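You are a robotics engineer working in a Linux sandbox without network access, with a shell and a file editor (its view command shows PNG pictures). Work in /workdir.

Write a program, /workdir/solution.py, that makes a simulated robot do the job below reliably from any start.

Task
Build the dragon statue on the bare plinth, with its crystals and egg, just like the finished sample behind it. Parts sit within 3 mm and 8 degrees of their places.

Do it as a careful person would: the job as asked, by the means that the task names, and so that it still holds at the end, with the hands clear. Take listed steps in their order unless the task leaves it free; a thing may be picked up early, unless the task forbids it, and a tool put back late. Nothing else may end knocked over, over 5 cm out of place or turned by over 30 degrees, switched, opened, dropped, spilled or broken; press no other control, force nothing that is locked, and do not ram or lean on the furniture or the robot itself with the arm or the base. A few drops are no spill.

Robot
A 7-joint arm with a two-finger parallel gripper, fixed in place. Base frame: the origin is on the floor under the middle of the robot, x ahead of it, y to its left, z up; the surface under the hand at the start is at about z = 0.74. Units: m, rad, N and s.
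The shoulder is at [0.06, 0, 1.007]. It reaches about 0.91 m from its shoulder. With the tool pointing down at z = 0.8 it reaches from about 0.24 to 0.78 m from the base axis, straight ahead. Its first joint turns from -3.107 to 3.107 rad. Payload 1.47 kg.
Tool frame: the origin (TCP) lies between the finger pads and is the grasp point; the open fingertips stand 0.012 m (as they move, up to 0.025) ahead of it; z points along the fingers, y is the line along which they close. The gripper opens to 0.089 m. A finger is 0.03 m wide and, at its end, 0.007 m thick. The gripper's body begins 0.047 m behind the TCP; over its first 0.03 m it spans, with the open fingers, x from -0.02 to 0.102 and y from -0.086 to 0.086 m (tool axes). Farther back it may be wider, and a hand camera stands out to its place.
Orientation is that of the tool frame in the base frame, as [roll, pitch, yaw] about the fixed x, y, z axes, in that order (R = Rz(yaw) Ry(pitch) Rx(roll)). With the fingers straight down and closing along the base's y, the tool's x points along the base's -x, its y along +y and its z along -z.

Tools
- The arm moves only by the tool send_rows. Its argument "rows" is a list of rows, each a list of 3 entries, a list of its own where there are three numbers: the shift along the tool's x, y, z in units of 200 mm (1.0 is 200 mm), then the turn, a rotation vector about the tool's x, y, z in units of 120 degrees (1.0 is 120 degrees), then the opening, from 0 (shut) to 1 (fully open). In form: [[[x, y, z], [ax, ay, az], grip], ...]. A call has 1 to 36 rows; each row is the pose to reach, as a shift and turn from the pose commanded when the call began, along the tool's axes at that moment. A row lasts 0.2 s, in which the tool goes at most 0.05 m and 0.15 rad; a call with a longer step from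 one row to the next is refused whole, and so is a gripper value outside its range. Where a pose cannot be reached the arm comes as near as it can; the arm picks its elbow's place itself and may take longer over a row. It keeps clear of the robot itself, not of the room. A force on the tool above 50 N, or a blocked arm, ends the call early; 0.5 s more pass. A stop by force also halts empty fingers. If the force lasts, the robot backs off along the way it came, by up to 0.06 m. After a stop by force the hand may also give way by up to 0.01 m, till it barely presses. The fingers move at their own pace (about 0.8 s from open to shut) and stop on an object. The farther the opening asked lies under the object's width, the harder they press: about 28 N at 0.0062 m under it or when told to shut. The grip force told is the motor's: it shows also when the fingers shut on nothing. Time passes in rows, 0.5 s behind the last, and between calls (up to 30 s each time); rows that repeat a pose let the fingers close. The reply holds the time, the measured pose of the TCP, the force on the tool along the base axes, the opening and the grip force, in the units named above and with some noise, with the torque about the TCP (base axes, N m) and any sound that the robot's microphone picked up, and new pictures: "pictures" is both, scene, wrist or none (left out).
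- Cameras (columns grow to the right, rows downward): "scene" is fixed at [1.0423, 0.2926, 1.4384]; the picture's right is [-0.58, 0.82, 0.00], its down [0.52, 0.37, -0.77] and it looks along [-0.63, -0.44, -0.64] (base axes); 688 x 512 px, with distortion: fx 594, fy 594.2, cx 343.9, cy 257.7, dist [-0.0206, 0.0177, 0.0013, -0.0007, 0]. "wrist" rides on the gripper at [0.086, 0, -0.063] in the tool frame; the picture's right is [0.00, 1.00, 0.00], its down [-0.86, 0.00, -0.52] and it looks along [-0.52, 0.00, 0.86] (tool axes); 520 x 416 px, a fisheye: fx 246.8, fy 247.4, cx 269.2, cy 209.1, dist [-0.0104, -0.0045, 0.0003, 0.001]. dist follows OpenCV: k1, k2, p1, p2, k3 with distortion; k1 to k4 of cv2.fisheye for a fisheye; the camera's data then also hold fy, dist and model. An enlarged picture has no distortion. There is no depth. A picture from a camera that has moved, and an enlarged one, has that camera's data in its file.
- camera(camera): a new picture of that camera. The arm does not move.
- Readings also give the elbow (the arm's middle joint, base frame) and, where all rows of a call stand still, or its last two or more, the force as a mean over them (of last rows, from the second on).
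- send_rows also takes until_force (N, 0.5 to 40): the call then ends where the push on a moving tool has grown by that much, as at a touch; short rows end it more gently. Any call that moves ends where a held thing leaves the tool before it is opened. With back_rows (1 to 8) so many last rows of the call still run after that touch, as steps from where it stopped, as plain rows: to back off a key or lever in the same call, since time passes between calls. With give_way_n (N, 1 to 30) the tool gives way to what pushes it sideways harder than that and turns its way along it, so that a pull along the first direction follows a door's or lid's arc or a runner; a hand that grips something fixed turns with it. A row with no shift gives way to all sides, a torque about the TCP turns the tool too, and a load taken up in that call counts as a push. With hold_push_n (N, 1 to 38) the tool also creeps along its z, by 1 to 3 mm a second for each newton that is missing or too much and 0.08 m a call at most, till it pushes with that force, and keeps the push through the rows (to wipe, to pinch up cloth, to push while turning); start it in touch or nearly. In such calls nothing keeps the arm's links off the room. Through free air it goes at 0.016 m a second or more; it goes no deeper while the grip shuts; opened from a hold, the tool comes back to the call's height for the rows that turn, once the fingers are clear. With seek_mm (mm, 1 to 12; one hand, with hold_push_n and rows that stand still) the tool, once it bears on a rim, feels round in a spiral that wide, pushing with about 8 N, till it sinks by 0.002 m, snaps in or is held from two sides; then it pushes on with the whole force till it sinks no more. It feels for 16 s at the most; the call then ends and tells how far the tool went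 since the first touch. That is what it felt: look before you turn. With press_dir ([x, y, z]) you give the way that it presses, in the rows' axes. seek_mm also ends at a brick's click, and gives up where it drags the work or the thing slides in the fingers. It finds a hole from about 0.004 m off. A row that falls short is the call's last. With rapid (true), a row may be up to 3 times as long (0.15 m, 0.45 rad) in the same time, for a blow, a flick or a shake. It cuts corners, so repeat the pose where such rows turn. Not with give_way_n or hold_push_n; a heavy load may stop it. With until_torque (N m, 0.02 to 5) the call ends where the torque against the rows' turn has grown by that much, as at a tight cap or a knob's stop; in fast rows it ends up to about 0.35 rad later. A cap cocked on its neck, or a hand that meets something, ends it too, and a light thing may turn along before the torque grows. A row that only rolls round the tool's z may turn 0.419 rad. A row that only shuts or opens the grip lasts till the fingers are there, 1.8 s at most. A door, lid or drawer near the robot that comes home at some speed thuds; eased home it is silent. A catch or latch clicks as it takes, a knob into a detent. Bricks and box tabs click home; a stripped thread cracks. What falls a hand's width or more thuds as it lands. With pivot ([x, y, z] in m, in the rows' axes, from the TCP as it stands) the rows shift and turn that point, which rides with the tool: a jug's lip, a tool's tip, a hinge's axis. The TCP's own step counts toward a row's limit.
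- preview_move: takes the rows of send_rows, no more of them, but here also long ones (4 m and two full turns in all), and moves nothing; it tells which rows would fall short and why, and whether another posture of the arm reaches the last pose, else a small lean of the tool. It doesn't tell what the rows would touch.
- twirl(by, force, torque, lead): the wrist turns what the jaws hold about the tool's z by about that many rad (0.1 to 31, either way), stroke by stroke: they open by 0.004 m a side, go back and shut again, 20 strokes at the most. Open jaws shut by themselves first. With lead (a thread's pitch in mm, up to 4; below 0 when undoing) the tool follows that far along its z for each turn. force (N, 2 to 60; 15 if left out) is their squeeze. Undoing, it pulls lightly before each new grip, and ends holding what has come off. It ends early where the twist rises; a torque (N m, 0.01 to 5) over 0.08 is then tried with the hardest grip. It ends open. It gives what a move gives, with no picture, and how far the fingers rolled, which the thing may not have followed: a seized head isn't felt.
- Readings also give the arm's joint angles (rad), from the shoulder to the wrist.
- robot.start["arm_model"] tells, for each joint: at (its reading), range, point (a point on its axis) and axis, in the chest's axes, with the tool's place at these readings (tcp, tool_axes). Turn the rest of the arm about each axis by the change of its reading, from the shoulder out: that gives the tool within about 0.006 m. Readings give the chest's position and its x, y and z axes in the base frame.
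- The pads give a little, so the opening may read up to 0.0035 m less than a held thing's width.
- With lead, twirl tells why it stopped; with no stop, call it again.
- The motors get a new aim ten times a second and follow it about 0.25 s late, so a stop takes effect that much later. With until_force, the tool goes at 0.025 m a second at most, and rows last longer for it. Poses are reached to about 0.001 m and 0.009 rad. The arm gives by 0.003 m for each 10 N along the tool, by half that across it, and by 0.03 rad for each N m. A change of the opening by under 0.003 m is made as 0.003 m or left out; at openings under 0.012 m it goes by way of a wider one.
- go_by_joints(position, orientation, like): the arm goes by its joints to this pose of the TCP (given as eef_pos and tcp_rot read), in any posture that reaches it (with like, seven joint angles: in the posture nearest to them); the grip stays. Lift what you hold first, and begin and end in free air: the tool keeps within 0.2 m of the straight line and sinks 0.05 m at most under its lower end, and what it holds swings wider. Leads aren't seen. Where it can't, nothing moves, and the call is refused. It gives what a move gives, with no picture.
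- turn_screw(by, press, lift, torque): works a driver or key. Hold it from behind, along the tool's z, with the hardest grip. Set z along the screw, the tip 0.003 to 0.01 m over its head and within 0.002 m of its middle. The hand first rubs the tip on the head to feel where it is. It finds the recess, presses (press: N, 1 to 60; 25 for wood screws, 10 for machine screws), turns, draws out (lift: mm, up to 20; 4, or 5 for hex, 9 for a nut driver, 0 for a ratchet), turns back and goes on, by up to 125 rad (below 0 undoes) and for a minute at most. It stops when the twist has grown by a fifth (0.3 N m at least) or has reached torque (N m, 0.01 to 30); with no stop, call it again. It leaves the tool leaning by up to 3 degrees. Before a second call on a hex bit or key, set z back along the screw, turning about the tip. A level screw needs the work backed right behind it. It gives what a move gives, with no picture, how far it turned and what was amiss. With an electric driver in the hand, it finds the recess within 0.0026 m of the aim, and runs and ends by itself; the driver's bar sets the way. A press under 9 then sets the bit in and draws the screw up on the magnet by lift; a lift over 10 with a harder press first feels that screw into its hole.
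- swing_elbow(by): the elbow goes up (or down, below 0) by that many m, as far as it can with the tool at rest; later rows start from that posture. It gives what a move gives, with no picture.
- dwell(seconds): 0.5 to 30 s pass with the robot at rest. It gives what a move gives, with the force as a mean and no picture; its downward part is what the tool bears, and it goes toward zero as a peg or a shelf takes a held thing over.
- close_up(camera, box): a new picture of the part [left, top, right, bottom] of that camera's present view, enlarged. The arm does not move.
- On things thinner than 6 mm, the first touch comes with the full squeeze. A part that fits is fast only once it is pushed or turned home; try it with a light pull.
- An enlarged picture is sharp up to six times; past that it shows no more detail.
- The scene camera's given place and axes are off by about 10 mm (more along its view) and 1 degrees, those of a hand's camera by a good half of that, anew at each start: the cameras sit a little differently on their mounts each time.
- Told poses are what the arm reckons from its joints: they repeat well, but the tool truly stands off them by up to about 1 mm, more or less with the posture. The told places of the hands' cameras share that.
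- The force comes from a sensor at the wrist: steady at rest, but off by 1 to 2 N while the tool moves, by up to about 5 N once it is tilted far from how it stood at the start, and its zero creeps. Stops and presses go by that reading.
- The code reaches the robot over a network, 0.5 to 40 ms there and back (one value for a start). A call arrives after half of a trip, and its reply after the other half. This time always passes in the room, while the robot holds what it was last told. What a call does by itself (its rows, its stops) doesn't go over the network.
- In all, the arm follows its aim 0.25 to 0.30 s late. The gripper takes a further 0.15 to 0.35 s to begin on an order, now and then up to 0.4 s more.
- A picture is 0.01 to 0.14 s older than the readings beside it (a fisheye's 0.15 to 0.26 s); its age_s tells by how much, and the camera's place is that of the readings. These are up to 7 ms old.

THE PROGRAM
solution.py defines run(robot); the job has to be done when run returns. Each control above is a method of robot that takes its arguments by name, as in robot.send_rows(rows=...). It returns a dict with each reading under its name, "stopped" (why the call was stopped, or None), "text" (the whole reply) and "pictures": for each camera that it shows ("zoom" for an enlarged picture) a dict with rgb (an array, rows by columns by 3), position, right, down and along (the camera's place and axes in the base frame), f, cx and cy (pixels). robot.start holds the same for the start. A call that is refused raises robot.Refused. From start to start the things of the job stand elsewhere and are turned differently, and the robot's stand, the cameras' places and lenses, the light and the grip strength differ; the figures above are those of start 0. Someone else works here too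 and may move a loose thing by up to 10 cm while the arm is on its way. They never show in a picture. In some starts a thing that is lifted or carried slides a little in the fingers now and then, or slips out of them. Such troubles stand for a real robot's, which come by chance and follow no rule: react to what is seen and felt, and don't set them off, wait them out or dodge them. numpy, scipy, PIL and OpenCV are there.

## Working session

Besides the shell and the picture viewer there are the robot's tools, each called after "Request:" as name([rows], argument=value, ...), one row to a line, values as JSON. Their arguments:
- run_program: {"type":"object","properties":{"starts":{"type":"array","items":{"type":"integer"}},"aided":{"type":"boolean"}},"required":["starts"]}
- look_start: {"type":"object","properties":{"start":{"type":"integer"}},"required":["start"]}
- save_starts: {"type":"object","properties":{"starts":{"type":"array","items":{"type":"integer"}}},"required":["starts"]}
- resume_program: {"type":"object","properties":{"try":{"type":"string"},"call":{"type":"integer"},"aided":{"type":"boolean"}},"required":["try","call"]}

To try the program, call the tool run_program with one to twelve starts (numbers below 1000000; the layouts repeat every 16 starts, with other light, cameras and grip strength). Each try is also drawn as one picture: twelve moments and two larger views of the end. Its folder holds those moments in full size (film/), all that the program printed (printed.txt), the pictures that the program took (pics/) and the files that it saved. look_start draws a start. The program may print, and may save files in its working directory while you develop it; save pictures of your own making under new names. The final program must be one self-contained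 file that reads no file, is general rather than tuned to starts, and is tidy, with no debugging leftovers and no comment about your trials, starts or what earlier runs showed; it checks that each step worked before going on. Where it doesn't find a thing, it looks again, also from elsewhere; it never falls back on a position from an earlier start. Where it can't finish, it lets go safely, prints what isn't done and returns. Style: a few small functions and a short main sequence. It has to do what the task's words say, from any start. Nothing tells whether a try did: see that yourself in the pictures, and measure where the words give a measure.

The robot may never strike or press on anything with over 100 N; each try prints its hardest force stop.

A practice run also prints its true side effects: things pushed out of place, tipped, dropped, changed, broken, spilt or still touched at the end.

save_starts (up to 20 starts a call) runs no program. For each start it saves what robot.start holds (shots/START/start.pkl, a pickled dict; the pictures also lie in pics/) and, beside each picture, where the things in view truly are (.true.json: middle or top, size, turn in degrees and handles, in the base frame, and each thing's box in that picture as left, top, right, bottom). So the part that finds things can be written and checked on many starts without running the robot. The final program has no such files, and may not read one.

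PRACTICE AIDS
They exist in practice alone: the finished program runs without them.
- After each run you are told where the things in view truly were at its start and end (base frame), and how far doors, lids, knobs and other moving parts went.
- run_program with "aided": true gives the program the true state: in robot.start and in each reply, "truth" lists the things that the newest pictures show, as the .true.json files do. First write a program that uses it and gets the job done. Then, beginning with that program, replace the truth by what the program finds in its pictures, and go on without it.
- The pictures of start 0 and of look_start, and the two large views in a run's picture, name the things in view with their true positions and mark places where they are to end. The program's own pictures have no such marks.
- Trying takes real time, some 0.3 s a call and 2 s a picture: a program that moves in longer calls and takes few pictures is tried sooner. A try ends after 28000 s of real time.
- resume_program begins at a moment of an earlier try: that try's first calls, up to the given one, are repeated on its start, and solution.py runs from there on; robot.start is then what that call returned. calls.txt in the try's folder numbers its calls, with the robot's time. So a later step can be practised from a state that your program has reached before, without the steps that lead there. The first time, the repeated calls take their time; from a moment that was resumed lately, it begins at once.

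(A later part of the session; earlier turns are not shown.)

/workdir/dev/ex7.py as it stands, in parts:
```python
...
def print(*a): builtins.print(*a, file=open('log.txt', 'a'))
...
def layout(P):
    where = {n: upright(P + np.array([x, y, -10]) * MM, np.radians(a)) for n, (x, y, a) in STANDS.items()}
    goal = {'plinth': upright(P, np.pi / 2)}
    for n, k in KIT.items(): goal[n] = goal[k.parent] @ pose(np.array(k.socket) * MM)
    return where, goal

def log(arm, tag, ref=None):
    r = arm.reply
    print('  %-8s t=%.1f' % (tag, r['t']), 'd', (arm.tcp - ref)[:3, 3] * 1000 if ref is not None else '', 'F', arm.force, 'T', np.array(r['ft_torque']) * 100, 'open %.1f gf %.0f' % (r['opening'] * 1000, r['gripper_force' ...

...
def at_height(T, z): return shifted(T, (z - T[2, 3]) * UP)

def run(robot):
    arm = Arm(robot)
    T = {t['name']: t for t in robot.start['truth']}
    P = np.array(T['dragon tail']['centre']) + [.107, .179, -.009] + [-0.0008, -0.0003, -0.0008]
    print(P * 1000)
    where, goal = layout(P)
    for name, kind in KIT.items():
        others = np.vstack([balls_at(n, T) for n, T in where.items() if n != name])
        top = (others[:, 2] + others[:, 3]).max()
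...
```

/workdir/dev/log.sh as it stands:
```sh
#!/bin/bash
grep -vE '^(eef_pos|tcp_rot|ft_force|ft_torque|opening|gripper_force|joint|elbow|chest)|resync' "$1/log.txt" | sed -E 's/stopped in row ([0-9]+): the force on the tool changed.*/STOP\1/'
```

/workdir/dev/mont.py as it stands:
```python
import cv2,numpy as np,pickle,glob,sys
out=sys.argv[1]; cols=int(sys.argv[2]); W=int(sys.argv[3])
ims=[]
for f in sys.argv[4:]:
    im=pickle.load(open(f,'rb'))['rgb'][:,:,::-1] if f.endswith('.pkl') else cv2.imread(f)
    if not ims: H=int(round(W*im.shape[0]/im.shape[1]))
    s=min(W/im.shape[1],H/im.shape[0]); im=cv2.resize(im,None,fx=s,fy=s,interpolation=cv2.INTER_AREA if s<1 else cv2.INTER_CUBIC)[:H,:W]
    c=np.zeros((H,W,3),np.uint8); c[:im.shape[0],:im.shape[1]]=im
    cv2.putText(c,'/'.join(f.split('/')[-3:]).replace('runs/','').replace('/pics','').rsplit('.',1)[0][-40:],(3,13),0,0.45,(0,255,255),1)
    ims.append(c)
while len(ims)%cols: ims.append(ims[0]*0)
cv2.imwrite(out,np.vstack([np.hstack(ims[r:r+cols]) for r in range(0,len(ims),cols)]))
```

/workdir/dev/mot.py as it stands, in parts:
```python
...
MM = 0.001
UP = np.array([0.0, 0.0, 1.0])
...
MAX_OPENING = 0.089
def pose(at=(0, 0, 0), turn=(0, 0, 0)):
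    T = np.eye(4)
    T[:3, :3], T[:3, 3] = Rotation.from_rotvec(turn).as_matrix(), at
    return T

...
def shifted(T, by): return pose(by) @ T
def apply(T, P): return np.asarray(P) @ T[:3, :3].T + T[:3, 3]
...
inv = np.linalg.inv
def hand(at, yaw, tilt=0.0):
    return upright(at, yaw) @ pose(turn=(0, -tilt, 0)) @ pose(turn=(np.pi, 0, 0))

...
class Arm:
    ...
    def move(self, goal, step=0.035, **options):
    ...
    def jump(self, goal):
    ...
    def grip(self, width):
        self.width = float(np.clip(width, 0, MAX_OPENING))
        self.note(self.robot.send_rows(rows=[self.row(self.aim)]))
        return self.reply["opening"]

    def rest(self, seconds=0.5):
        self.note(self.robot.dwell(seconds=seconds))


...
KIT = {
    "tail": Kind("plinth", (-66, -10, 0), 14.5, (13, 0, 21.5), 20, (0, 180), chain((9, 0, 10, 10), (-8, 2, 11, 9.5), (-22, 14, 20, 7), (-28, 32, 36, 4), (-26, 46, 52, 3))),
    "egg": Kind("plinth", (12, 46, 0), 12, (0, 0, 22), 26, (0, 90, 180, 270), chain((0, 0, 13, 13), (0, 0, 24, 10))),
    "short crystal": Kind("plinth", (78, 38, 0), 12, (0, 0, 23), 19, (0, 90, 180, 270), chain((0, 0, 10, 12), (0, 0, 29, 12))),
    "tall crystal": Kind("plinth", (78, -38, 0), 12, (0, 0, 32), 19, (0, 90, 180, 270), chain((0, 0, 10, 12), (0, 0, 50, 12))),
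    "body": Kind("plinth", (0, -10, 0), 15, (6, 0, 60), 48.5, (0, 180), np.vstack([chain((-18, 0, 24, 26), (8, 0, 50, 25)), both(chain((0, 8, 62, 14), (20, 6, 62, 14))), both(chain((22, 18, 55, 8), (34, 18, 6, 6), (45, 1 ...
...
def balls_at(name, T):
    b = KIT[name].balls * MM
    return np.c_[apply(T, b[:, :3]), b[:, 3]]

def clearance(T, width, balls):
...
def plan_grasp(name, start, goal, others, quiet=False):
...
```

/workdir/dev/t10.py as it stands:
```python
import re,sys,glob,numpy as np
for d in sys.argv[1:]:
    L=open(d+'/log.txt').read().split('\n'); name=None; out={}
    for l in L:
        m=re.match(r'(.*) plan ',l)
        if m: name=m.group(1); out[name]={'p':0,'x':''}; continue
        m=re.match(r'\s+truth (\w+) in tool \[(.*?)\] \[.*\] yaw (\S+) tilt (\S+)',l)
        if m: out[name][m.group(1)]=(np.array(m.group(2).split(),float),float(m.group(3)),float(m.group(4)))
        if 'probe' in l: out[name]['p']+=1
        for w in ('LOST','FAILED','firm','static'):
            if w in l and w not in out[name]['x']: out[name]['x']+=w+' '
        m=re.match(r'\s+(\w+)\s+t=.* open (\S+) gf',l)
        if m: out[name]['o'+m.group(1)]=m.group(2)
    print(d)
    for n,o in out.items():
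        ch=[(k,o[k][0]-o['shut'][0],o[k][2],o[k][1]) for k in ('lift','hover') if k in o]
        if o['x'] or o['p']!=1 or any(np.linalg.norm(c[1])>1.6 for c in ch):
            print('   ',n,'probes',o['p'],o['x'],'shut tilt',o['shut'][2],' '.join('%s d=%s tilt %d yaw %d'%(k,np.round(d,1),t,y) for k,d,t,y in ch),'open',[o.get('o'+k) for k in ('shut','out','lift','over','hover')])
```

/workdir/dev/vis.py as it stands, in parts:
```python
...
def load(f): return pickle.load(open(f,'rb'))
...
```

```bash
cd /workdir; python3 dev/t10.py runs/011_start{12,13,14,15,16,17,18,19,20,21,22,23} | cut -c1-200; for s in 13 16 21; do echo == $s; dev/log.sh runs/011_start$s | grep -B7 -A4 -E 'LOST' | cut -c1-170; done
```

```text
runs/011_start12
runs/011_start13
    tail probes 9 firm static FAILED  shut tilt 1.0 lift d=[-0.6  0.7  0.1] tilt 1 yaw -87 hover d=[0.3 0.1 0. ] tilt 4 yaw -87 open ['20.0', '20.0', '19.7', '19.7', '19.7']
    egg probes 1 firm  shut tilt 1.0 lift d=[0.2 1.  0.8] tilt 1 yaw -90 hover d=[-0.5  0.4 -0.9] tilt 5 yaw -90 open ['25.7', '25.7', '25.7', '25.7', '25.7']
    short crystal probes 1 firm  shut tilt 2.0 lift d=[ 0.4  0.3 -0.7] tilt 1 yaw -90 hover d=[ 0.   1.  -0.4] tilt 1 yaw -90 open ['18.4', '18.4', '18.4', '18.4', '18.4']
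    body probes 0 LOST  shut tilt 0.0 lift d=[-0.5  0.  17.9] tilt 0 yaw -90 hover d=[-0.1  0.9 17.7] tilt 1 yaw -90 open ['48.3', '42.1', '42.1', '42.1', '42.1']
runs/011_start14
    neck probes 1  shut tilt 0.0 lift d=[-0.5  0.2  0.4] tilt 4 yaw 0 hover d=[-1.7 -0.3  0. ] tilt 1 yaw -90 open ['22.1', '22.1', '22.1', '22.1', '22.1']
runs/011_start15
runs/011_start16
    tail probes 9 firm static FAILED  shut tilt 1.0 lift d=[-0.6  0.1  0.3] tilt 0 yaw -86 hover d=[-1.2 -0.4  0.8] tilt 0 yaw -86 open ['20.1', '20.1', '20.1', '20.1', '20.1']
runs/011_start17
    egg probes 1 firm  shut tilt 1.0 lift d=[ 0.3  0.7 -0.6] tilt 1 yaw -90 hover d=[ 0.3 -0.3  0.5] tilt 1 yaw -90 open ['25.6', '25.6', '25.6', '25.6', '25.6']
    right wing probes 1  shut tilt 1.0 lift d=[ 1.   0.  -1.9] tilt 5 yaw -89 hover d=[ 0.2 -0.5 -1.2] tilt 1 yaw -89 open ['12.0', '12.0', '12.0', '12.0', '12.0']
runs/011_start18
    tall crystal probes 1  shut tilt 0.0 lift d=[ 0.3  0.5 -2.5] tilt 0 yaw -90 hover d=[-0.2  0.4 -7.9] tilt 0 yaw -90 open ['18.5', '18.5', '17.9', '17.9', '17.9']
    neck probes 1 firm  shut tilt 0.0 lift d=[0.  0.  1.3] tilt 4 yaw -2 hover d=[-0.9 -0.3  1.7] tilt 0 yaw -92 open ['22.0', '22.0', '21.6', '21.6', '21.6']
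runs/011_start19
    short crystal probes 1 firm  shut tilt 0.0 lift d=[ 0.  -0.4  0. ] tilt 0 yaw -90 hover d=[0.3 0.6 0. ] tilt 0 yaw -90 open ['18.3', '18.3', '18.3', '18.3', '18.3']
runs/011_start20
    tail probes 1 firm  shut tilt 3.0 lift d=[ 0.1 -0.5  0.3] tilt 3 yaw -89 hover d=[0.2 0.2 0.6] tilt 3 yaw -89 open ['19.8', '19.8', '19.8', '19.8', '19.8']
    egg probes 1 firm  shut tilt 4.0 lift d=[ 0.5  0.5 -0.4] tilt 4 yaw -90 hover d=[ 0.3 -0.8 -0.4] tilt 4 yaw -90 open ['25.6', '25.6', '25.6', '25.6', '25.6']
    right wing probes 1  shut tilt 1.0 lift d=[-0.2 -0.8  0.6] tilt 1 yaw -89 hover d=[-1.1 -0.1  1.3] tilt 1 yaw -89 open ['12.5', '12.2', '12.2', '12.2', '12.2']
runs/011_start21
    tail probes 0 LOST  shut tilt 0.0 lift d=[1.1 0.  0. ] tilt 3 yaw -87 hover d=[-122.7 -109.5  169.4] tilt 143 yaw -26 open ['20.0', '19.6', '19.6', '0.0', None]
    egg probes 7 firm static  shut tilt 0.0 lift d=[ 0.  -0.4 -1.5] tilt 7 yaw -90 hover d=[-0.3  0.  -1.6] tilt 7 yaw -90 open ['25.6', '25.6', '25.6', '25.6', '25.6']
    tall crystal probes 1 firm  shut tilt 1.0 lift d=[ 0.  -0.8  0. ] tilt 1 yaw -90 hover d=[ 0.1 -1.   0.4] tilt 0 yaw -90 open ['18.3', '18.3', '18.3', '18.3', '18.3']
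    body probes 9 firm static FAILED  shut tilt 0.0 lift d=[-0.4  0.6 -0.5] tilt 0 yaw -90 hover d=[-0.4  0.9  1.8] tilt 2 yaw -87 open ['48.4', '48.4', '48.4', '48.4', '48.0']
runs/011_start22
    egg probes 1 firm  shut tilt 4.0 lift d=[-0.3  0.1  0.3] tilt 5 yaw -90 hover d=[0.3 0.  0.6] tilt 5 yaw -90 open ['25.7', '25.7', '25.7', '25.7', '25.7']
    neck probes 1  shut tilt 2.0 lift d=[ 0.  -0.6  0.6] tilt 3 yaw 0 hover d=[ 1.4 -1.8  0.8] tilt 2 yaw -90 open ['21.9', '21.9', '21.9', '21.9', '21.9']
runs/011_start23
== 13
    truth shut in tool [ 3.6 -0.5 36.7] [0.535, 0.012, 0.803] yaw -90.0 tilt 0
  out      t=175.3 d [-0.2 -0.1 19.1] F [0.  0.  0.1] T [ 0. -5. -1.] open 42.1 gf 27  
  lift     t=176.7 d [ -0.5   0.3 147.4] F [-0.2  0.1 -2.1] T [ 0. -3.  1.] open 42.1 gf 27  
    truth lift in tool [ 3.1 -0.5 54.6] [0.534, 0.013, 0.932] yaw -90.0 tilt 0
  over     t=179.0 d [  0.    0.9 137.7] F [-0.2  0.1 -1.7] T [ 1. -4.  1.] open 42.1 gf 27  
  hover    t=180.9 d [ 0.   0.  40.2] F [-0.1 -0.1 -1.4] T [ 2. -1.  1.] open 42.1 gf 27  
    truth hover in tool [ 3.5  0.4 54.4] [0.649, -0.188, 0.835] yaw -90.0 tilt 1
LOST body t: 180.9
    truth lost in tool [ 3.6  0.4 54.5] [0.649, -0.188, 0.835] yaw -90.0 tilt 1
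== 16
== 21
  shut     t=11.3 d [-0.3 -0.1  0.3] F [ 0.   0.4 -0.2] T [-6. -2.  0.] open 20.0 gf 28  
    truth shut in tool [22.6 14.9  7.9] [0.534, -0.37, 0.793] yaw -88.0 tilt 0
  out      t=12.4 d [-0.1 -0.1 20. ] F [ 0.   0.  -0.4] T [ 1. -1. -1.] open 19.6 gf 28  
  lift     t=14.6 d [ -0.3   0.  146.3] F [ 0.1  0.  -0.4] T [0. 1. 0.] open 19.6 gf 28  
    truth lift in tool [23.7 14.9  7.9] [0.534, -0.371, 0.939] yaw -87.0 tilt 3
  over     t=16.0 d [  1.  -1. 137.] F [ 0.   0.3 -0.1] T [-4. -1. -1.] open 0.0 gf 20 the held thing left the tool; the commanded pose is now the measured one 
    truth hover in tool [-100.1  -94.6  177.3] [0.744, -0.146, 0.769] yaw -26.0 tilt 143
LOST tail t: 16.0
stopped: the held thing left the tool; the commanded pose is now the measured one
    truth lost in tool [-100.4  -94.9  177.2] [0.744, -0.146, 0.769] yaw -26.0 tilt 143
egg plan 9.4 [  0.   0. 108.] [142.3  30.4  20. ]
  down     t=26.6 d [ 0.2 -0.1 -0.3] F [-0.2 -0.2 -0.1] T [ 3. -4. -1.] open 40.0 gf 0  
```

```bash
cd /workdir; python3 - <<'EOF'
import pickle,numpy as np
np.set_printoptions(precision=3,suppress=True)
for f in ['runs/005_start4/body_0.pkl','runs/005_start4/egg_3.pkl','runs/006_start4/body_z1.pkl','runs/008_start0/egg.pkl']:
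    p=pickle.load(open(f,'rb')); R=p['R']
    print({k:v for k,v in p.items() if k in('f','cx','cy','fy','dist','model')},p['rgb'].shape,R.T@np.array(p['along']),R.T@np.array(p['right']),R.T@(np.array(p['position'])-p['tcp']))
EOF
python3 dev/mont.py v/a.png 4 480 runs/008_start{2,9,12,15}/body.pkl runs/005_start4/body_{1,2,3,4}.pkl; ls runs/007_start4/*.pkl | xargs -n1 basename | tr '\n' ' '
```

```text
{'f': 727.6, 'cx': 255.0, 'cy': 449.4} (520, 520, 3) [-0.517 -0.001  0.856] [-0.001  1.     0.001] [ 0.085  0.001 -0.063]
{'f': 1135.7, 'cx': 255.9, 'cy': 164.2} (520, 520, 3) [-0.518  0.001  0.856] [-0.001  1.    -0.001] [ 0.087  0.    -0.062]
{'f': 952.8, 'cx': 249.9, 'cy': 154.6} (520, 520, 3) [-0.517  0.002  0.856] [ 0.001  1.    -0.001] [ 0.087  0.001 -0.063]
{'f': 3464.2, 'cx': -452.1, 'cy': -538.2} (510, 688, 3) [ 0.627 -0.444  0.64 ] [0.577 0.817 0.   ] [-0.634  0.51  -0.397]
body_p0.pkl body_p1.pkl bodyblock.pkl crystal_p0.pkl crystal_p1.pkl 
```

View /workdir/v/a.png

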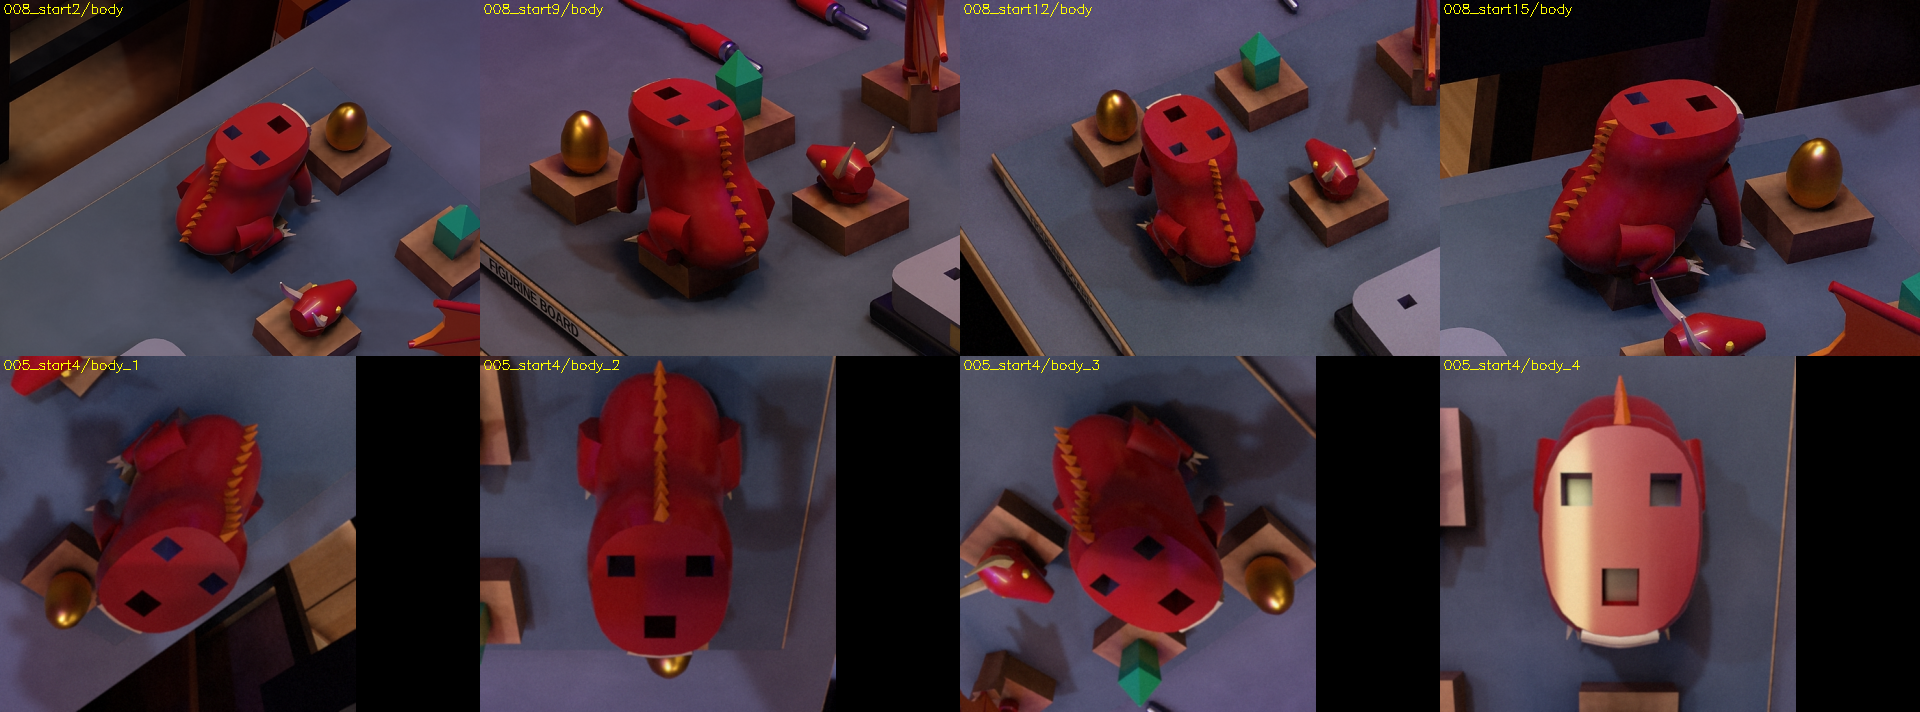

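```bash
cd /workdir; cat > dev/ex8.py <<'EOF'

import builtins
def print(*a): builtins.print(*a, file=open('log.txt', 'a'))
exec(open('/workdir/dev/ex7.py').read().split('def run(robot)')[0]) if False else None
EOF
python3 - <<'EOF'
e7=open('/workdir/dev/ex7.py').read()
head=e7.split('def run(robot)')[0]
body='''
CAM = pose((0.086, 0, -0.063), (0, -0.544, 0)) @ pose(turn=(0, 0, np.pi / 2))
def snap(arm, c, radius, name):
    arm.rest()
    q = apply(inv(arm.tcp @ CAM), c); d = np.linalg.norm(q); r = np.hypot(*q[:2])
    u = np.array([260, 208]) + 247 * np.arctan2(r, q[2]) * q[:2] / r; h = 247 * (radius + 0.012) / d
    lo, hi = np.maximum(u - h, 0), np.minimum(u + h, [520, 416])
    if (hi - lo).min() < h: return
    rep = arm.robot.close_up(camera='wrist', box=[int(v) for v in (*lo, *hi)])
    p = dict(rep['pictures']['zoom']); p['tcp'] = arm.tcp; p['truth'] = rep.get('truth'); p['opening'] = arm.reply['opening']
    pickle.dump(p, open(name.replace(' ', '') + '.pkl', 'wb'))

def aimed(c, yaw, tilt, dist, off):
    T = hand((0, 0, 0), yaw, tilt)
    return shifted(T, c - apply(T, CAM[:3, 3] + dist * np.array([-np.sin(off), 0, np.cos(off)])))

def side_views(arm, name, where, tag):
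    b = balls_at(name, where[name]); lo, hi = (b[:, :3] - b[:, 3:]).min(0), (b[:, :3] + b[:, 3:]).max(0)
    c, rad = (lo + hi) / 2, np.linalg.norm(hi - lo) / 2 * 0.85
    allb = np.vstack([balls_at(n, T) for n, T in where.items()])
    arm.width = MAX_OPENING
    for k, deg in enumerate((-60, -30, -10, 30, 60)):
        yaw = np.pi + np.radians(deg)
        for el in (4, 10, 16, 22, 28):
            T = aimed(c, yaw, -np.radians(56 - el), 0.24, np.radians(34))
            if T[2, 3] > 0.83 and clearance(T, MAX_OPENING, allb) > 0.012: break
        else: continue
        try:
            arm.jump(at_height(T, 1.05))
        except arm.robot.Refused as e: print('refused', name, deg, e); continue
        arm.move(T); snap(arm, c, rad, '%s_%s%d' % (name, tag, k)); print(name, tag, deg, el, (arm.tcp - T)[:3, 3] * 1000)
        arm.move(at_height(T, 1.05))

def run(robot):
    arm = Arm(robot)
    T = {t['name']: t for t in robot.start['truth']}
    P = np.array(T['dragon tail']['centre']) + [.107, .179, -.009] + [-0.0008, -0.0003, -0.0008]
    pickle.dump(P, open('P.pkl', 'wb'))
    where, goal = layout(P)
    for k, (yaw, tilt) in enumerate([(160, 0), (90, 15), (20, 20), (-50, 0), (-110, 30), (-160, -15), (140, -20)]):
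        arm.jump(aimed(P, np.radians(yaw), np.radians(tilt), 0.29, 0.4)); snap(arm, P, 0.125, 'plinth_%d' % k)
    for name, kind in KIT.items():
        if name in ('tail', 'egg', 'tall crystal', 'body', 'neck', 'right wing', 'left wing', 'head'): side_views(arm, name, where, 's')
        others = np.vstack([balls_at(n, T) for n, T in where.items() if n != name])
        top = (others[:, 2] + others[:, 3]).max()
        grasp = plan_grasp(name, where[name], goal[name], others)
        pick, place = where[name] @ grasp, goal[name] @ grasp
        arm.jump(at_height(pick, top + 0.07))
        arm.width = (kind.width + 14) * MM
        arm.move(shifted(pick, 0.05 * UP))
        arm.move(pick, until_force=6)
        arm.grip(0); arm.rest(); log(arm, 'shut', pick)
        high = top + 0.03 + grasp[2, 3] + kind.peg * MM
        arm.move(shifted(pick, 0.02 * UP), step=0.007)
        arm.move(at_height(pick, high)); arm.jump(at_height(place, high))
        arm.move(shifted(place, (kind.peg + 6) * MM * UP))
        arm.move(shifted(place, -2 * MM * UP), step=0.001, until_force=3)
        arm.move(shifted(place, -3 * MM * UP), step=0.001, until_force=7); log(arm, 'in', place)
        if (arm.tcp - place)[2, 3] > 0.004: return
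        arm.grip((kind.width + 7) * MM)
        where[name] = goal[name]
        top = max(top, (balls_at(name, goal[name]) @ [0, 0, 1, 1]).max())
        arm.move(shifted(place, 0.04 * UP), step=0.015)
        arm.move(at_height(place, top + 0.07))
        if name in ('tail', 'short crystal', 'neck', 'head'): side_views(arm, name, where, 'g')
'''
open('/workdir/dev/ex8.py','w').write(head+body)
EOF
cat dev/mot.py dev/ex8.py > solution.py; python3 -c "
exec(open('solution.py').read()); import builtins; builtins.print(CAM.round(3))"; rm -f log.txt
```

```text
[[ 0.  -0.9 -0.5  0.1]
 [ 1.   0.   0.   0. ]
 [ 0.  -0.5  0.9 -0.1]
 [ 0.   0.   0.   1. ]]
```

Request:
run_program(starts=[14,12], aided=true)

```text
start 14: the program ran to its end; ended at 83 s after 57 calls; force stops 0; side effects: dr tail is still touched; picture: runs/012_start14/film.png
truly, at the start (base frame, m): dragon body middle [0.585, 0.062, 0.803], turned -90.0 degrees; dragon tail middle [0.583, -0.319, 0.793], turned -90.0 degrees; tall crystal middle [0.58, -0.43, 0.799], turned -90.0 degrees; short crystal middle [0.68, 0.15, 0.788], turned -90.0 degrees; dragon egg middle [0.58, 0.155, 0.785], turned -90.0 degrees; right dragon wing middle [0.761, -0.346, 0.817], turned -90.0 degrees; left dragon wing middle [0.764, 0.084, 0.817], turned -90.0 degrees; dragon neck middle [0.678, -0.41, 0.792], turned 0.0 degrees; dragon head middle [0.67, 0.045, 0.79], turned -90.0 degrees
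truly, at the end (base frame, m): dragon tail middle [0.684, -0.216, 0.816], turned -86.0 degrees; tall crystal middle [0.58, -0.43, 0.799], turned -90.0 degrees; short crystal middle [0.68, 0.15, 0.788], turned -90.0 degrees; right dragon wing middle [0.761, -0.346, 0.817], turned -90.0 degrees; left dragon wing middle [0.763, 0.084, 0.817], turned -90.0 degrees; dragon neck middle [0.678, -0.41, 0.792], turned 0.0 degrees; dragon head middle [0.67, 0.045, 0.79], turned -90.0 degrees; bare dragon plinth middle [0.69, -0.14, 0.77], turned -90.0 degrees; figurine board middle [0.67, -0.14, 0.764], turned -90.0 degrees; sample dragon statue middle [0.949, -0.07, 0.841], turned -105.0 degrees

start 12: the program ran to its end; ended at 702 s after 439 calls; force stops 0; side effects: none; picture: runs/012_start12/film.png
truly, at the start (base frame, m): dragon body middle [0.585, 0.012, 0.803], turned -90.0 degrees; dragon tail middle [0.583, -0.369, 0.793], turned -90.0 degrees; tall crystal middle [0.58, -0.48, 0.799], turned -90.0 degrees; short crystal middle [0.68, 0.1, 0.788], turned -90.0 degrees; dragon egg middle [0.58, 0.105, 0.785], turned -90.0 degrees; right dragon wing middle [0.761, -0.396, 0.817], turned -90.0 degrees; left dragon wing middle [0.763, 0.034, 0.817], turned -90.0 degrees; dragon neck middle [0.678, -0.46, 0.792], turned 0.0 degrees; dragon head middle [0.67, -0.005, 0.79], turned -90.0 degrees; reel deck speed knob middle [0.245, 0.475, 0.9], turned to 0.0 degrees (shut 0.0, open 60.0); reel deck rewind button middle [0.49, 0.475, 0.894], slid to -0.0 (shut 0.0, open 0.002); reel deck power switch middle [0.185, 0.475, 0.903], turned to -0.0 degrees (shut 0.0, open 44.0); reel deck wind button middle [0.532, 0.475, 0.894], slid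 to -0.0 (shut 0.0, open 0.002); reel deck play button middle [0.574, 0.475, 0.894], slid to -0.0 (shut 0.0, open 0.002)
truly, at the end (base frame, m): dragon body middle [0.7, -0.188, 0.813], turned -90.0 degrees; dragon tail middle [0.684, -0.266, 0.803], turned -88.0 degrees; short crystal middle [0.652, -0.112, 0.798], turned -90.0 degrees; dragon egg middle [0.644, -0.178, 0.795], turned -90.0 degrees; right dragon wing middle [0.736, -0.234, 0.899], turned -90.0 degrees; left dragon wing middle [0.664, -0.234, 0.899], turned -90.0 degrees; dragon neck middle [0.7, -0.167, 0.876], turned -90.0 degrees; dragon head middle [0.7, -0.156, 0.924], turned -90.0 degrees; bare dragon plinth middle [0.69, -0.19, 0.77], turned -90.0 degrees; figurine board middle [0.67, -0.19, 0.764], turned -90.0 degrees
truly, parts that move: reel deck speed knob turns from 0 (shut) to 60 (open) degrees: 0 at the start, 0 to 0 on the way, 0 at the end; reel deck rewind button slides from 0 (shut) to 2 (open) mm: -0 at the start, -0 to -0 on the way, -0 at the end; reel deck power switch turns from 0 (shut) to 44 (open) degrees: -0 at the start, -0 to -0 on the way, -0 at the end; reel deck wind button slides from 0 (shut) to 2 (open) mm: -0 at the start, -0 to -0 on the way, -0 at the end; reel deck play button slides from 0 (shut) to 2 (open) mm: -0 at the start, -0 to -0 on the way, -0 at the end; reel deck stop button slides from 0 (shut) to 2 (open) mm: -0 at the start, -0 to -0 on the way, -0 at the end; reel deck zero button slides from 0 (shut) to 2 (open) mm: -0 at the start, -0 to -0 on the way, -0 at the end
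```

```bash
cd /workdir; mkdir -p src; cat > src/a_geom.py <<'EOF'
"""Builds the dragon statue: finds the plinth and the parts with the hand camera, then plugs in one part after another."""
from dataclasses import dataclass
from functools import cached_property

import cv2
import numpy as np
from scipy import ndimage
from scipy.optimize import least_squares
from scipy.spatial import ConvexHull, cKDTree
from scipy.spatial.transform import Rotation

MM = 0.001
DEG = np.pi / 180
UP = np.array([0.0, 0.0, 1.0])
inv, norm = np.linalg.inv, np.linalg.norm


class Trouble(Exception):
    """A step that cannot be done."""


# ---------------------------------------------------------------- poses (4 x 4 matrices)

def pose(at=(0, 0, 0), turn=(0, 0, 0)):
    T = np.eye(4)
    T[:3, :3], T[:3, 3] = Rotation.from_rotvec(turn).as_matrix(), at
    return T


def upright(at, yaw):
    return pose(at, yaw * UP)


def shifted(T, by):
    return pose(by) @ T


def at_height(T, z):
    return shifted(T, (z - T[2, 3]) * UP)


def apply(T, points):
    return np.asarray(points) @ T[:3, :3].T + T[:3, 3]


def turn_of(T):
    return Rotation.from_matrix(T[:3, :3]).as_rotvec()


def apart(A, B):
    """The distance and the angle between two poses."""
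    return norm(A[:3, 3] - B[:3, 3]), norm(turn_of(inv(A) @ B))


def heading(T):
    return np.arctan2(T[1, 0], T[0, 0])


def wrap(angle):
    return (angle + np.pi) % (2 * np.pi) - np.pi


def unit(v):
    return v / np.maximum(norm(v, axis=-1, keepdims=True), 1e-12)


EOF
cat > src/c_pic.py <<'EOF'
# ---------------------------------------------------------------- pictures

class Picture:
    """A picture of the hand camera; `mount` corrects the camera's told place."""

    def __init__(self, data, tcp, opening):
        self.data, self.tcp, self.opening = data, tcp, opening
        self.rgb = cv2.GaussianBlur(data["rgb"].astype(np.float32), (0, 0), 0.8)
        axes = np.column_stack([data["right"], data["down"], data["along"]])
        self.told = pose(data["position"], Rotation.from_matrix(axes).as_rotvec())
        self.mount = np.eye(4)

    @property
    def camera(self):
        return self.told @ self.mount

    def project(self, points):
        return pixels(self.data, apply(inv(self.camera), points))

    def sample(self, points):
        """The colours at a 2-D array of points; NaN outside the picture."""
        u = self.project(points).astype(np.float32)
        return cv2.remap(self.rgb, u[..., 0], u[..., 1], cv2.INTER_LINEAR, borderValue=(np.nan,) * 3)


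def pixels(lens, q):
    """Where points given in the camera's axes show in its picture."""
    if lens.get("model") == "fisheye":
        off = np.maximum(norm(q[..., :2], axis=-1, keepdims=True), 1e-9)
        angle = np.arctan2(off, q[..., 2:])
        flat = q[..., :2] / off * angle * np.polyval([*lens["dist"][::-1], 1], angle ** 2)
    else:
        flat = q[..., :2] / np.maximum(q[..., 2:], 1e-3)
    return flat * [lens["f"], lens.get("fy", lens["f"])] + [lens["cx"], lens["cy"]]


def tint(rgb, colour):
    """How much the pixels have this colour, from -1 to 1."""
    r, g, b = np.moveaxis(rgb, -1, 0)
    more, less = {"red": (r, g), "green": (g, r), "gold": (g, b), "blue": (b, np.maximum(r, g))}[colour]
    return (more - less) / (more + less + 12)


def find_edges(picture, points, tangents, reach, colour=None):
    """Seeks the edge across each tangent: where the colour ends, or else the sharpest change.

    Returns the points found (as rays in the camera's axes) and which of them are clear."""
    across = unit(np.cross(tangents, points - picture.camera[:3, 3]))
    steps = np.linspace(-reach, reach, 33)
    lines = points[:, None] + steps[:, None] * across[:, None]
    rgb = sum(picture.sample(lines + side * MM * tangents[:, None]) for side in (-0.5, 0, 0.5)) / 3
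    blur = max(1.5, 0.3 * MM / (steps[1] - steps[0]))
    if colour:
        rise = -ndimage.gaussian_filter1d(tint(rgb, colour), blur, axis=1, order=1, mode="nearest")
    else:
        rise = norm(ndimage.gaussian_filter1d(rgb, blur, axis=1, order=1, mode="nearest"), axis=2) / (rgb.mean((1, 2))[:, None] + 20)
    rise = np.nan_to_num(rise) * blur * 2.5
    best = np.clip((rise * (1 - 0.4 * (steps / reach) ** 2)).argmax(1), 1, len(steps) - 2)
    before, peak, after = (rise[np.arange(len(best)), best + k] for k in (-1, 0, 1))
    fine = np.clip(0.5 * (before - after) / np.minimum(before - 2 * peak + after, -1e-9), -1, 1)
    found = points + (steps[best] + fine * (steps[1] - steps[0]))[:, None] * across
    return apply(inv(picture.camera), found), peak > 0.07


def misses(camera, rays, points, tangents):
    """By how much each ray passes its edge."""
    return (unit(np.cross(tangents, rays @ camera[:3, :3].T)) * (camera[:3, 3] - points)).sum(1)


def soften(miss, scale):
    """Residuals for least squares in which outliers weigh little."""
    return np.sign(miss) * np.sqrt(np.log1p((miss / scale) ** 2))


EOF
cat > src/d_plinth.py <<'EOF'
# ---------------------------------------------------------------- the plinth

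def square_edges(x, y, length, width, count):
    """Points on the sides of a level rectangle (mm), and their tangents."""
    tangents = np.repeat([[0, 1, 0], [-1, 0, 0], [0, -1, 0], [1, 0, 0]], count, axis=0)
    along = np.tile(np.linspace(-0.3, 0.3, count), 4)[:, None]
    return ((np.cross(tangents, UP) / 2 + tangents * along) * [length, width, 0] + [x, y, 0]) * MM, tangents


def plinth_sockets():
    return [(*part.socket[:2], part.peg_width + 0.3) for part in KIT.values() if part.parent == "plinth"]


def match_plinth(picture, centre, span, yaws, pitch):
    """The best match of the bare plinth's top within `span` of `centre`: its score and its pose."""
    def grid(half):
        ticks = np.arange(-round(half / pitch), round(half / pitch) + 1) * pitch
        return np.stack([*np.meshgrid(ticks, ticks), np.zeros((len(ticks),) * 2)], axis=-1)

    def detail(image):
        return image - 0.8 * cv2.GaussianBlur(image, (0, 0), 10 * MM / pitch)

    view = detail(np.log(np.nan_to_num(picture.sample(grid(span + 0.14) + centre).mean(2), nan=60) + 20))
    best = (-1, None)
    for yaw in yaws:
        flat = apply(upright((0, 0, 0), -yaw), grid(0.14))[..., :2] / MM
        top = (abs(flat) < np.array(PLINTH_TOP) / 2).all(2).astype(np.float32)
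        for x, y, size in plinth_sockets():
            top[(abs(flat - [x, y]) < size / 2).all(2)] = -0.5
        _, score, _, at = cv2.minMaxLoc(cv2.matchTemplate(view, detail(top), cv2.TM_CCOEFF_NORMED))
        if score > best[0]:
            best = (score, upright(centre + [at[0] * pitch - span, at[1] * pitch - span, 0], yaw))
    return best


def calibrate(pictures, guess):
    """Fits the plinth's pose and the camera's mount to the plinth's edges; also tells the share of socket edges that agree."""
    edges = [square_edges(0, 0, *PLINTH_TOP, 9)] + [square_edges(x, y, size, size, 3) for x, y, size in plinth_sockets()]
    points, tangents = (np.vstack(group) for group in zip(*edges))
    yaws = heading(guess) + np.arange(-4, 4.1, 1) * DEG
    seen = [match_plinth(picture, guess[:3, 3], 0.03, yaws, 1 * MM)[1] for picture in pictures]

    def unpack(x):
        return guess @ upright(x[:3], x[3]), pose(x[4:7], x[7:])

    def errors(x):
        plinth, mount = unpack(x)
        return np.array([misses(inv(plinth) @ picture.told @ mount, rays, points, tangents)
                         for picture, (rays, _) in zip(pictures, found)])

    x = np.zeros(10)
    for reach in (4 * MM, 2 * MM, 1.2 * MM):
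        found = [find_edges(picture, apply(T, points), tangents @ T[:3, :3].T, reach) for picture, T in zip(pictures, seen)]
        clear = np.array([good for _, good in found])
        for scale in (10 * MM, reach / 5):
            x = least_squares(lambda x: soften(errors(x)[clear], scale), x, x_scale=0.01).x
        plinth, mount = unpack(x)
        seen = [plinth] * len(pictures)
        for picture in pictures:
            picture.mount = mount
    return plinth, mount, (clear & (abs(errors(x)) < 0.6 * MM))[:, len(edges[0][0]):].mean()


EOF
cat > dev/lib.py <<'EOF'
import pickle,glob,sys,os,time
from types import SimpleNamespace as NS
def src(*names):
    for n in names: exec(compile(open(f'/workdir/src/{n}.py').read(),n,'exec'),globals())
src('a_geom','c_pic','d_plinth')
np.set_printoptions(precision=2,suppress=True,linewidth=170)
PLINTH_TOP=(206,132)
KIT={k:NS(socket=s,peg_width=w,parent='plinth') for k,(s,w) in enumerate([((0,-10),16),((-66,-10),10),((78,-38),8),((78,38),8),((12,46),8)])}
def load(f): return pickle.load(open(f,'rb'))
def pic(f,mount=None):
    d=load(f); tcp=d['tcp']
    if np.shape(tcp)==(3,): T=np.eye(4); T[:3,:3]=d['R']; T[:3,3]=tcp; tcp=T
    p=Picture(d,tcp,d.get('opening',.089)); p.name=f
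    if mount is not None: p.mount=mount
    return p
STANDS = {"head": (-20, 180, 90), "tail": (-90, -170, 90), "left wing": (95, 260, 90), "right wing": (50, -170, 90), "egg": (-110, 295, 90),
          "short crystal": (-10, 290, 90), "tall crystal": (-110, -290, 90), "neck": (-10, -270, 180), "body": (-105, 200, 90)}
def stands(plinth):
    B=plinth@upright((0,0,0),-np.pi/2)
    return {n:B@upright(np.array([x,y,-10])*MM,a*DEG) for n,(x,y,a) in STANDS.items()}
EOF
cat > dev/t11.py <<'EOF'
from lib import *
sets={}
for run,pat,P in [('012_start12','plinth_*',(.69,-.19)),('012_start14','plinth_*',(.69,-.14)),('005_start4','pl_*',(.54,-.14))]:
    pics=[pic(f) for f in sorted(glob.glob(f'runs/{run}/{pat}.pkl'))]; t=time.time()
    pl,m,q=calibrate(pics,upright((P[0]+.006,P[1]-.005,.784),92*DEG)); print(run,len(pics),pl[:3,3]*1000,heading(pl)/DEG,m[:3,3]*1000,turn_of(m)/DEG,q,time.time()-t)
    sets[run]=(pl,m)
for s in (0,2,5,9,12,15):
    p=pic(f'runs/008_start{s}/plinth.pkl'); P=load(f'runs/008_start{s}/P.pkl'); P[:2]=np.round(P[:2],2); pl=upright(P,90*DEG)
    edges = [square_edges(0, 0, *PLINTH_TOP, 21)] + [square_edges(x, y, size, size, 3) for x, y, size in plinth_sockets()]
    points, tangents = (np.vstack(g) for g in zip(*edges))
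    sc,T=match_plinth(p,P,.04,np.arange(86,95)*DEG,MM); x=np.zeros(6)
    for reach in (4*MM,2*MM,1*MM):
        rays,ok=find_edges(p,apply(T,points),tangents@T[:3,:3].T,reach)
        for sc_ in (10*MM,reach/5): x=least_squares(lambda x:np.r_[soften(misses(inv(pl)@p.told@pose(x[:3],x[3:]),rays,points,tangents)[ok],sc_),x/[.02,.02,.02,.03,.03,.03]],x,x_scale=.01).x
        p.mount=pose(x[:3],x[3:]); T=pl
    print(s,sc,x[:3]*1000,x[3:]/DEG,np.median(abs(misses(inv(pl)@p.camera,rays,points,tangents)))*1000); sets[f'008_start{s}']=(pl,p.mount)
pickle.dump(sets,open('dev/sets.pkl','wb'))
EOF
PYTHONPATH=dev python3 dev/t11.py; ls runs/012_start12/*.pkl | xargs -n1 basename | tr '\n' ' '
```

```text
P.pkl body_s0.pkl body_s1.pkl body_s2.pkl body_s3.pkl body_s4.pkl egg_s0.pkl egg_s1.pkl egg_s2.pkl egg_s3.pkl egg_s4.pkl head_g0.pkl head_g1.pkl head_g2.pkl head_g3.pkl head_g4.pkl head_s0.pkl head_s1.pkl head_s2.pkl head_s3.pkl head_s4.pkl leftwing_s0.pkl leftwing_s1.pkl leftwing_s2.pkl leftwing_s3.pkl leftwing_s4.pkl neck_g0.pkl neck_g1.pkl neck_g2.pkl neck_g3.pkl neck_g4.pkl neck_s0.pkl neck_s1.pkl neck_s2.pkl neck_s3.pkl plinth_0.pkl plinth_1.pkl plinth_2.pkl plinth_3.pkl plinth_4.pkl plinth_5.pkl plinth_6.pkl rightwing_s0.pkl rightwing_s1.pkl rightwing_s2.pkl rightwing_s3.pkl shortcrystal_g0.pkl shortcrystal_g1.pkl shortcrystal_g2.pkl shortcrystal_g3.pkl shortcrystal_g4.pkl tail_g0.pkl tail_g1.pkl tail_g2.pkl tail_g3.pkl tail_g4.pkl tail_s0.pkl tail_s1.pkl tail_s2.pkl tail_s3.pkl tail_s4.pkl tallcrystal_s0.pkl tallcrystal_s1.pkl tallcrystal_s2.pkl tallcrystal_s3.pkl tallcrystal_s4.pkl Traceback (most recent call last):
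  File "/workdir/dev/t11.py", line 1, in <module>
    from lib import *
  File "/workdir/dev/lib.py", line 5, in <module>
    src('a_geom','c_pic','d_plinth')
    ~~~^^^^^^^^^^^^^^^^^^^^^^^^^^^^^
  File "/workdir/dev/lib.py", line 4, in src
    for n in names: exec(compile(open(f'/workdir/src/{n}.py').read(),n,'exec'),globals())
                    ~~~~^^^^^^^^^^^^^^^^^^^^^^^^^^^^^^^^^^^^^^^^^^^^^^^^^^^^^^^^^^^^^^^^^
  File "a_geom", line 5, in <module>
    src('a_geom','c_pic','d_plinth')
    ^^^^^^^^^^
ModuleNotFoundError: No module named 'cv2'
```

```bash
cd /workdir; python3 dev/t11.py
```

```text
012_start12 7 [ 689.65 -189.32  783.77] 90.04938539782034 [-0.25 -0.46  5.55] [-0.64  0.05  0.12] 0.9904761904761905 1.265183448791504
012_start14 7 [ 688.95 -141.48  783.34] 90.02725803939379 [0.35 1.67 2.34] [-0.76 -0.02  0.14] 0.9904761904761905 1.2612874507904053
005_start4 11 [ 538.85 -140.6   782.88] 90.02972308110087 [-1.23  6.18  7.73] [ 0.19  0.13 -0.14] 0.990909090909091 1.8464157581329346
0 0.6697288155555725 [13.12 -8.98 26.01] [ 0.3  -0.33  0.08] 0.01938513464935787
2 0.7048157453536987 [ 1.87 -2.25 11.04] [ 0.29 -0.23  0.69] 0.02371837599754456
5 0.57133948802948 [10.6   7.71 -7.02] [-0.49  0.32  0.22] 0.030063995381329756
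9 0.5176304578781128 [-3.41 -2.75  4.23] [ 0.08  0.87 -0.44] 0.021048891466202146
12 0.6526945233345032 [-1.93 -2.17  5.7 ] [0.2  0.3  0.23] 0.02146467185590306
15 0.6505188941955566 [-11.87   1.29   8.24] [ 0.17  1.47 -1.32] 0.017529382485365064
```

```bash
cd /workdir; cat >> dev/lib.py <<'EOF'
SOCK={"tail":("plinth",(-66,-10,0)),"egg":("plinth",(12,46,0)),"short crystal":("plinth",(78,38,0)),"tall crystal":("plinth",(78,-38,0)),"body":("plinth",(0,-10,0)),
      "neck":("body",(21,0,74)),"right wing":("body",(-5,-12,74)),"left wing":("body",(-5,12,74)),"head":("neck",(8,0,50))}
def goals(plinth):
    g={'plinth':plinth}
    for n,(p,s) in SOCK.items(): g[n]=g[p]@pose(np.array(s)*MM)
    return g
def dataset(name,runs=None):
    """(picture, nominal pose, world) for every modelling view of the part"""
    out=[]; order=list(SOCK)
    for run,(pl,m) in load('/workdir/dev/sets.pkl').items():
        if runs and run[:3] not in runs: continue
        for f in sorted(glob.glob(f'/workdir/runs/{run}/{name.replace(" ","")}*.pkl')):
            w=stands(pl)
            if run.startswith('012'):
                g=goals(pl)
                for n in order[:order.index(name)+('_g' in f)]: w[n]=g[n]
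            out.append((pic(f,m),w[name],w))
    return out
def gridview(p,T,a,b,ra,rb,off=0,px=6):
    A,B=np.meshgrid(np.arange(ra[0],ra[1],1/px),np.arange(rb[1],rb[0],-1/px)); a,b=np.array(a,float),np.array(b,float)
    im=np.nan_to_num(p.sample(apply(T,(A[...,None]*a+B[...,None]*b+off*np.cross(a,b))*MM))); im=(255*(im/255)**.7).astype(np.uint8)[...,::-1].copy(); g=im.copy()
    for v in range(-200,200,10):
        x=int(round((v-ra[0])*px)); y=int(round((rb[1]-v)*px))
        cv2.line(g,(x,0),(x,9999),(255,255,0) if v else (255,255,255),1); cv2.line(g,(0,y),(9999,y),(255,255,0) if v else (255,255,255),1)
    im=cv2.addWeighted(im,.75,g,.25,0)
    for v in range(-200,200,10):
        cv2.putText(im,str(v),(int((v-ra[0])*px)+1,im.shape[0]-3),0,.35,(0,255,255),1); cv2.putText(im,str(v),(1,int((rb[1]-v)*px)-2),0,.35,(0,255,255),1)
    d=apply(inv(T),p.camera[:3,3])*1000; cv2.putText(im,'%s cam %d %d %d'%(p.name.split('/')[-1][:-4],*d),(25,12),0,.4,(255,255,255),1)
    return im
def tile(ims,cols,out):
    H=max(i.shape[0] for i in ims); W=max(i.shape[1] for i in ims)
    ims=[np.pad(i,((0,H-i.shape[0]),(0,W-i.shape[1]),(0,0))) for i in ims]
    while len(ims)%cols: ims.append(ims[0]*0)
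    cv2.imwrite(out,np.vstack([np.hstack(ims[r:r+cols]) for r in range(0,len(ims),cols)]))
def pickview(name,tag): return [d for d in dataset(name) if d[0].name.endswith(tag+'.pkl')][0][:2]
X,Y,Z=np.eye(3)
EOF
cat > dev/t12.py <<'EOF'
from lib import *
ims=[gridview(*pickview('body','body_s2'),X,Z,(-55,55),(-8,82)),gridview(*pickview('body','body_s2'),X,Z,(-55,55),(-8,82),off=-30),gridview(*pickview('body','start5/body'),Y,Z,(-55,55),(-8,82),off=32),
gridview(*pickview('body','body_4'),X,Y,(-55,55),(-45,45),off=74),gridview(*pickview('body','body_2'),X,Y,(-55,55),(-45,45),off=25),gridview(*pickview('body','body_s0'),X,Z,(-55,55),(-8,82))]
tile(ims,3,'v/a.png')
EOF
python3 dev/t12.py
```

```text
(no output)
```

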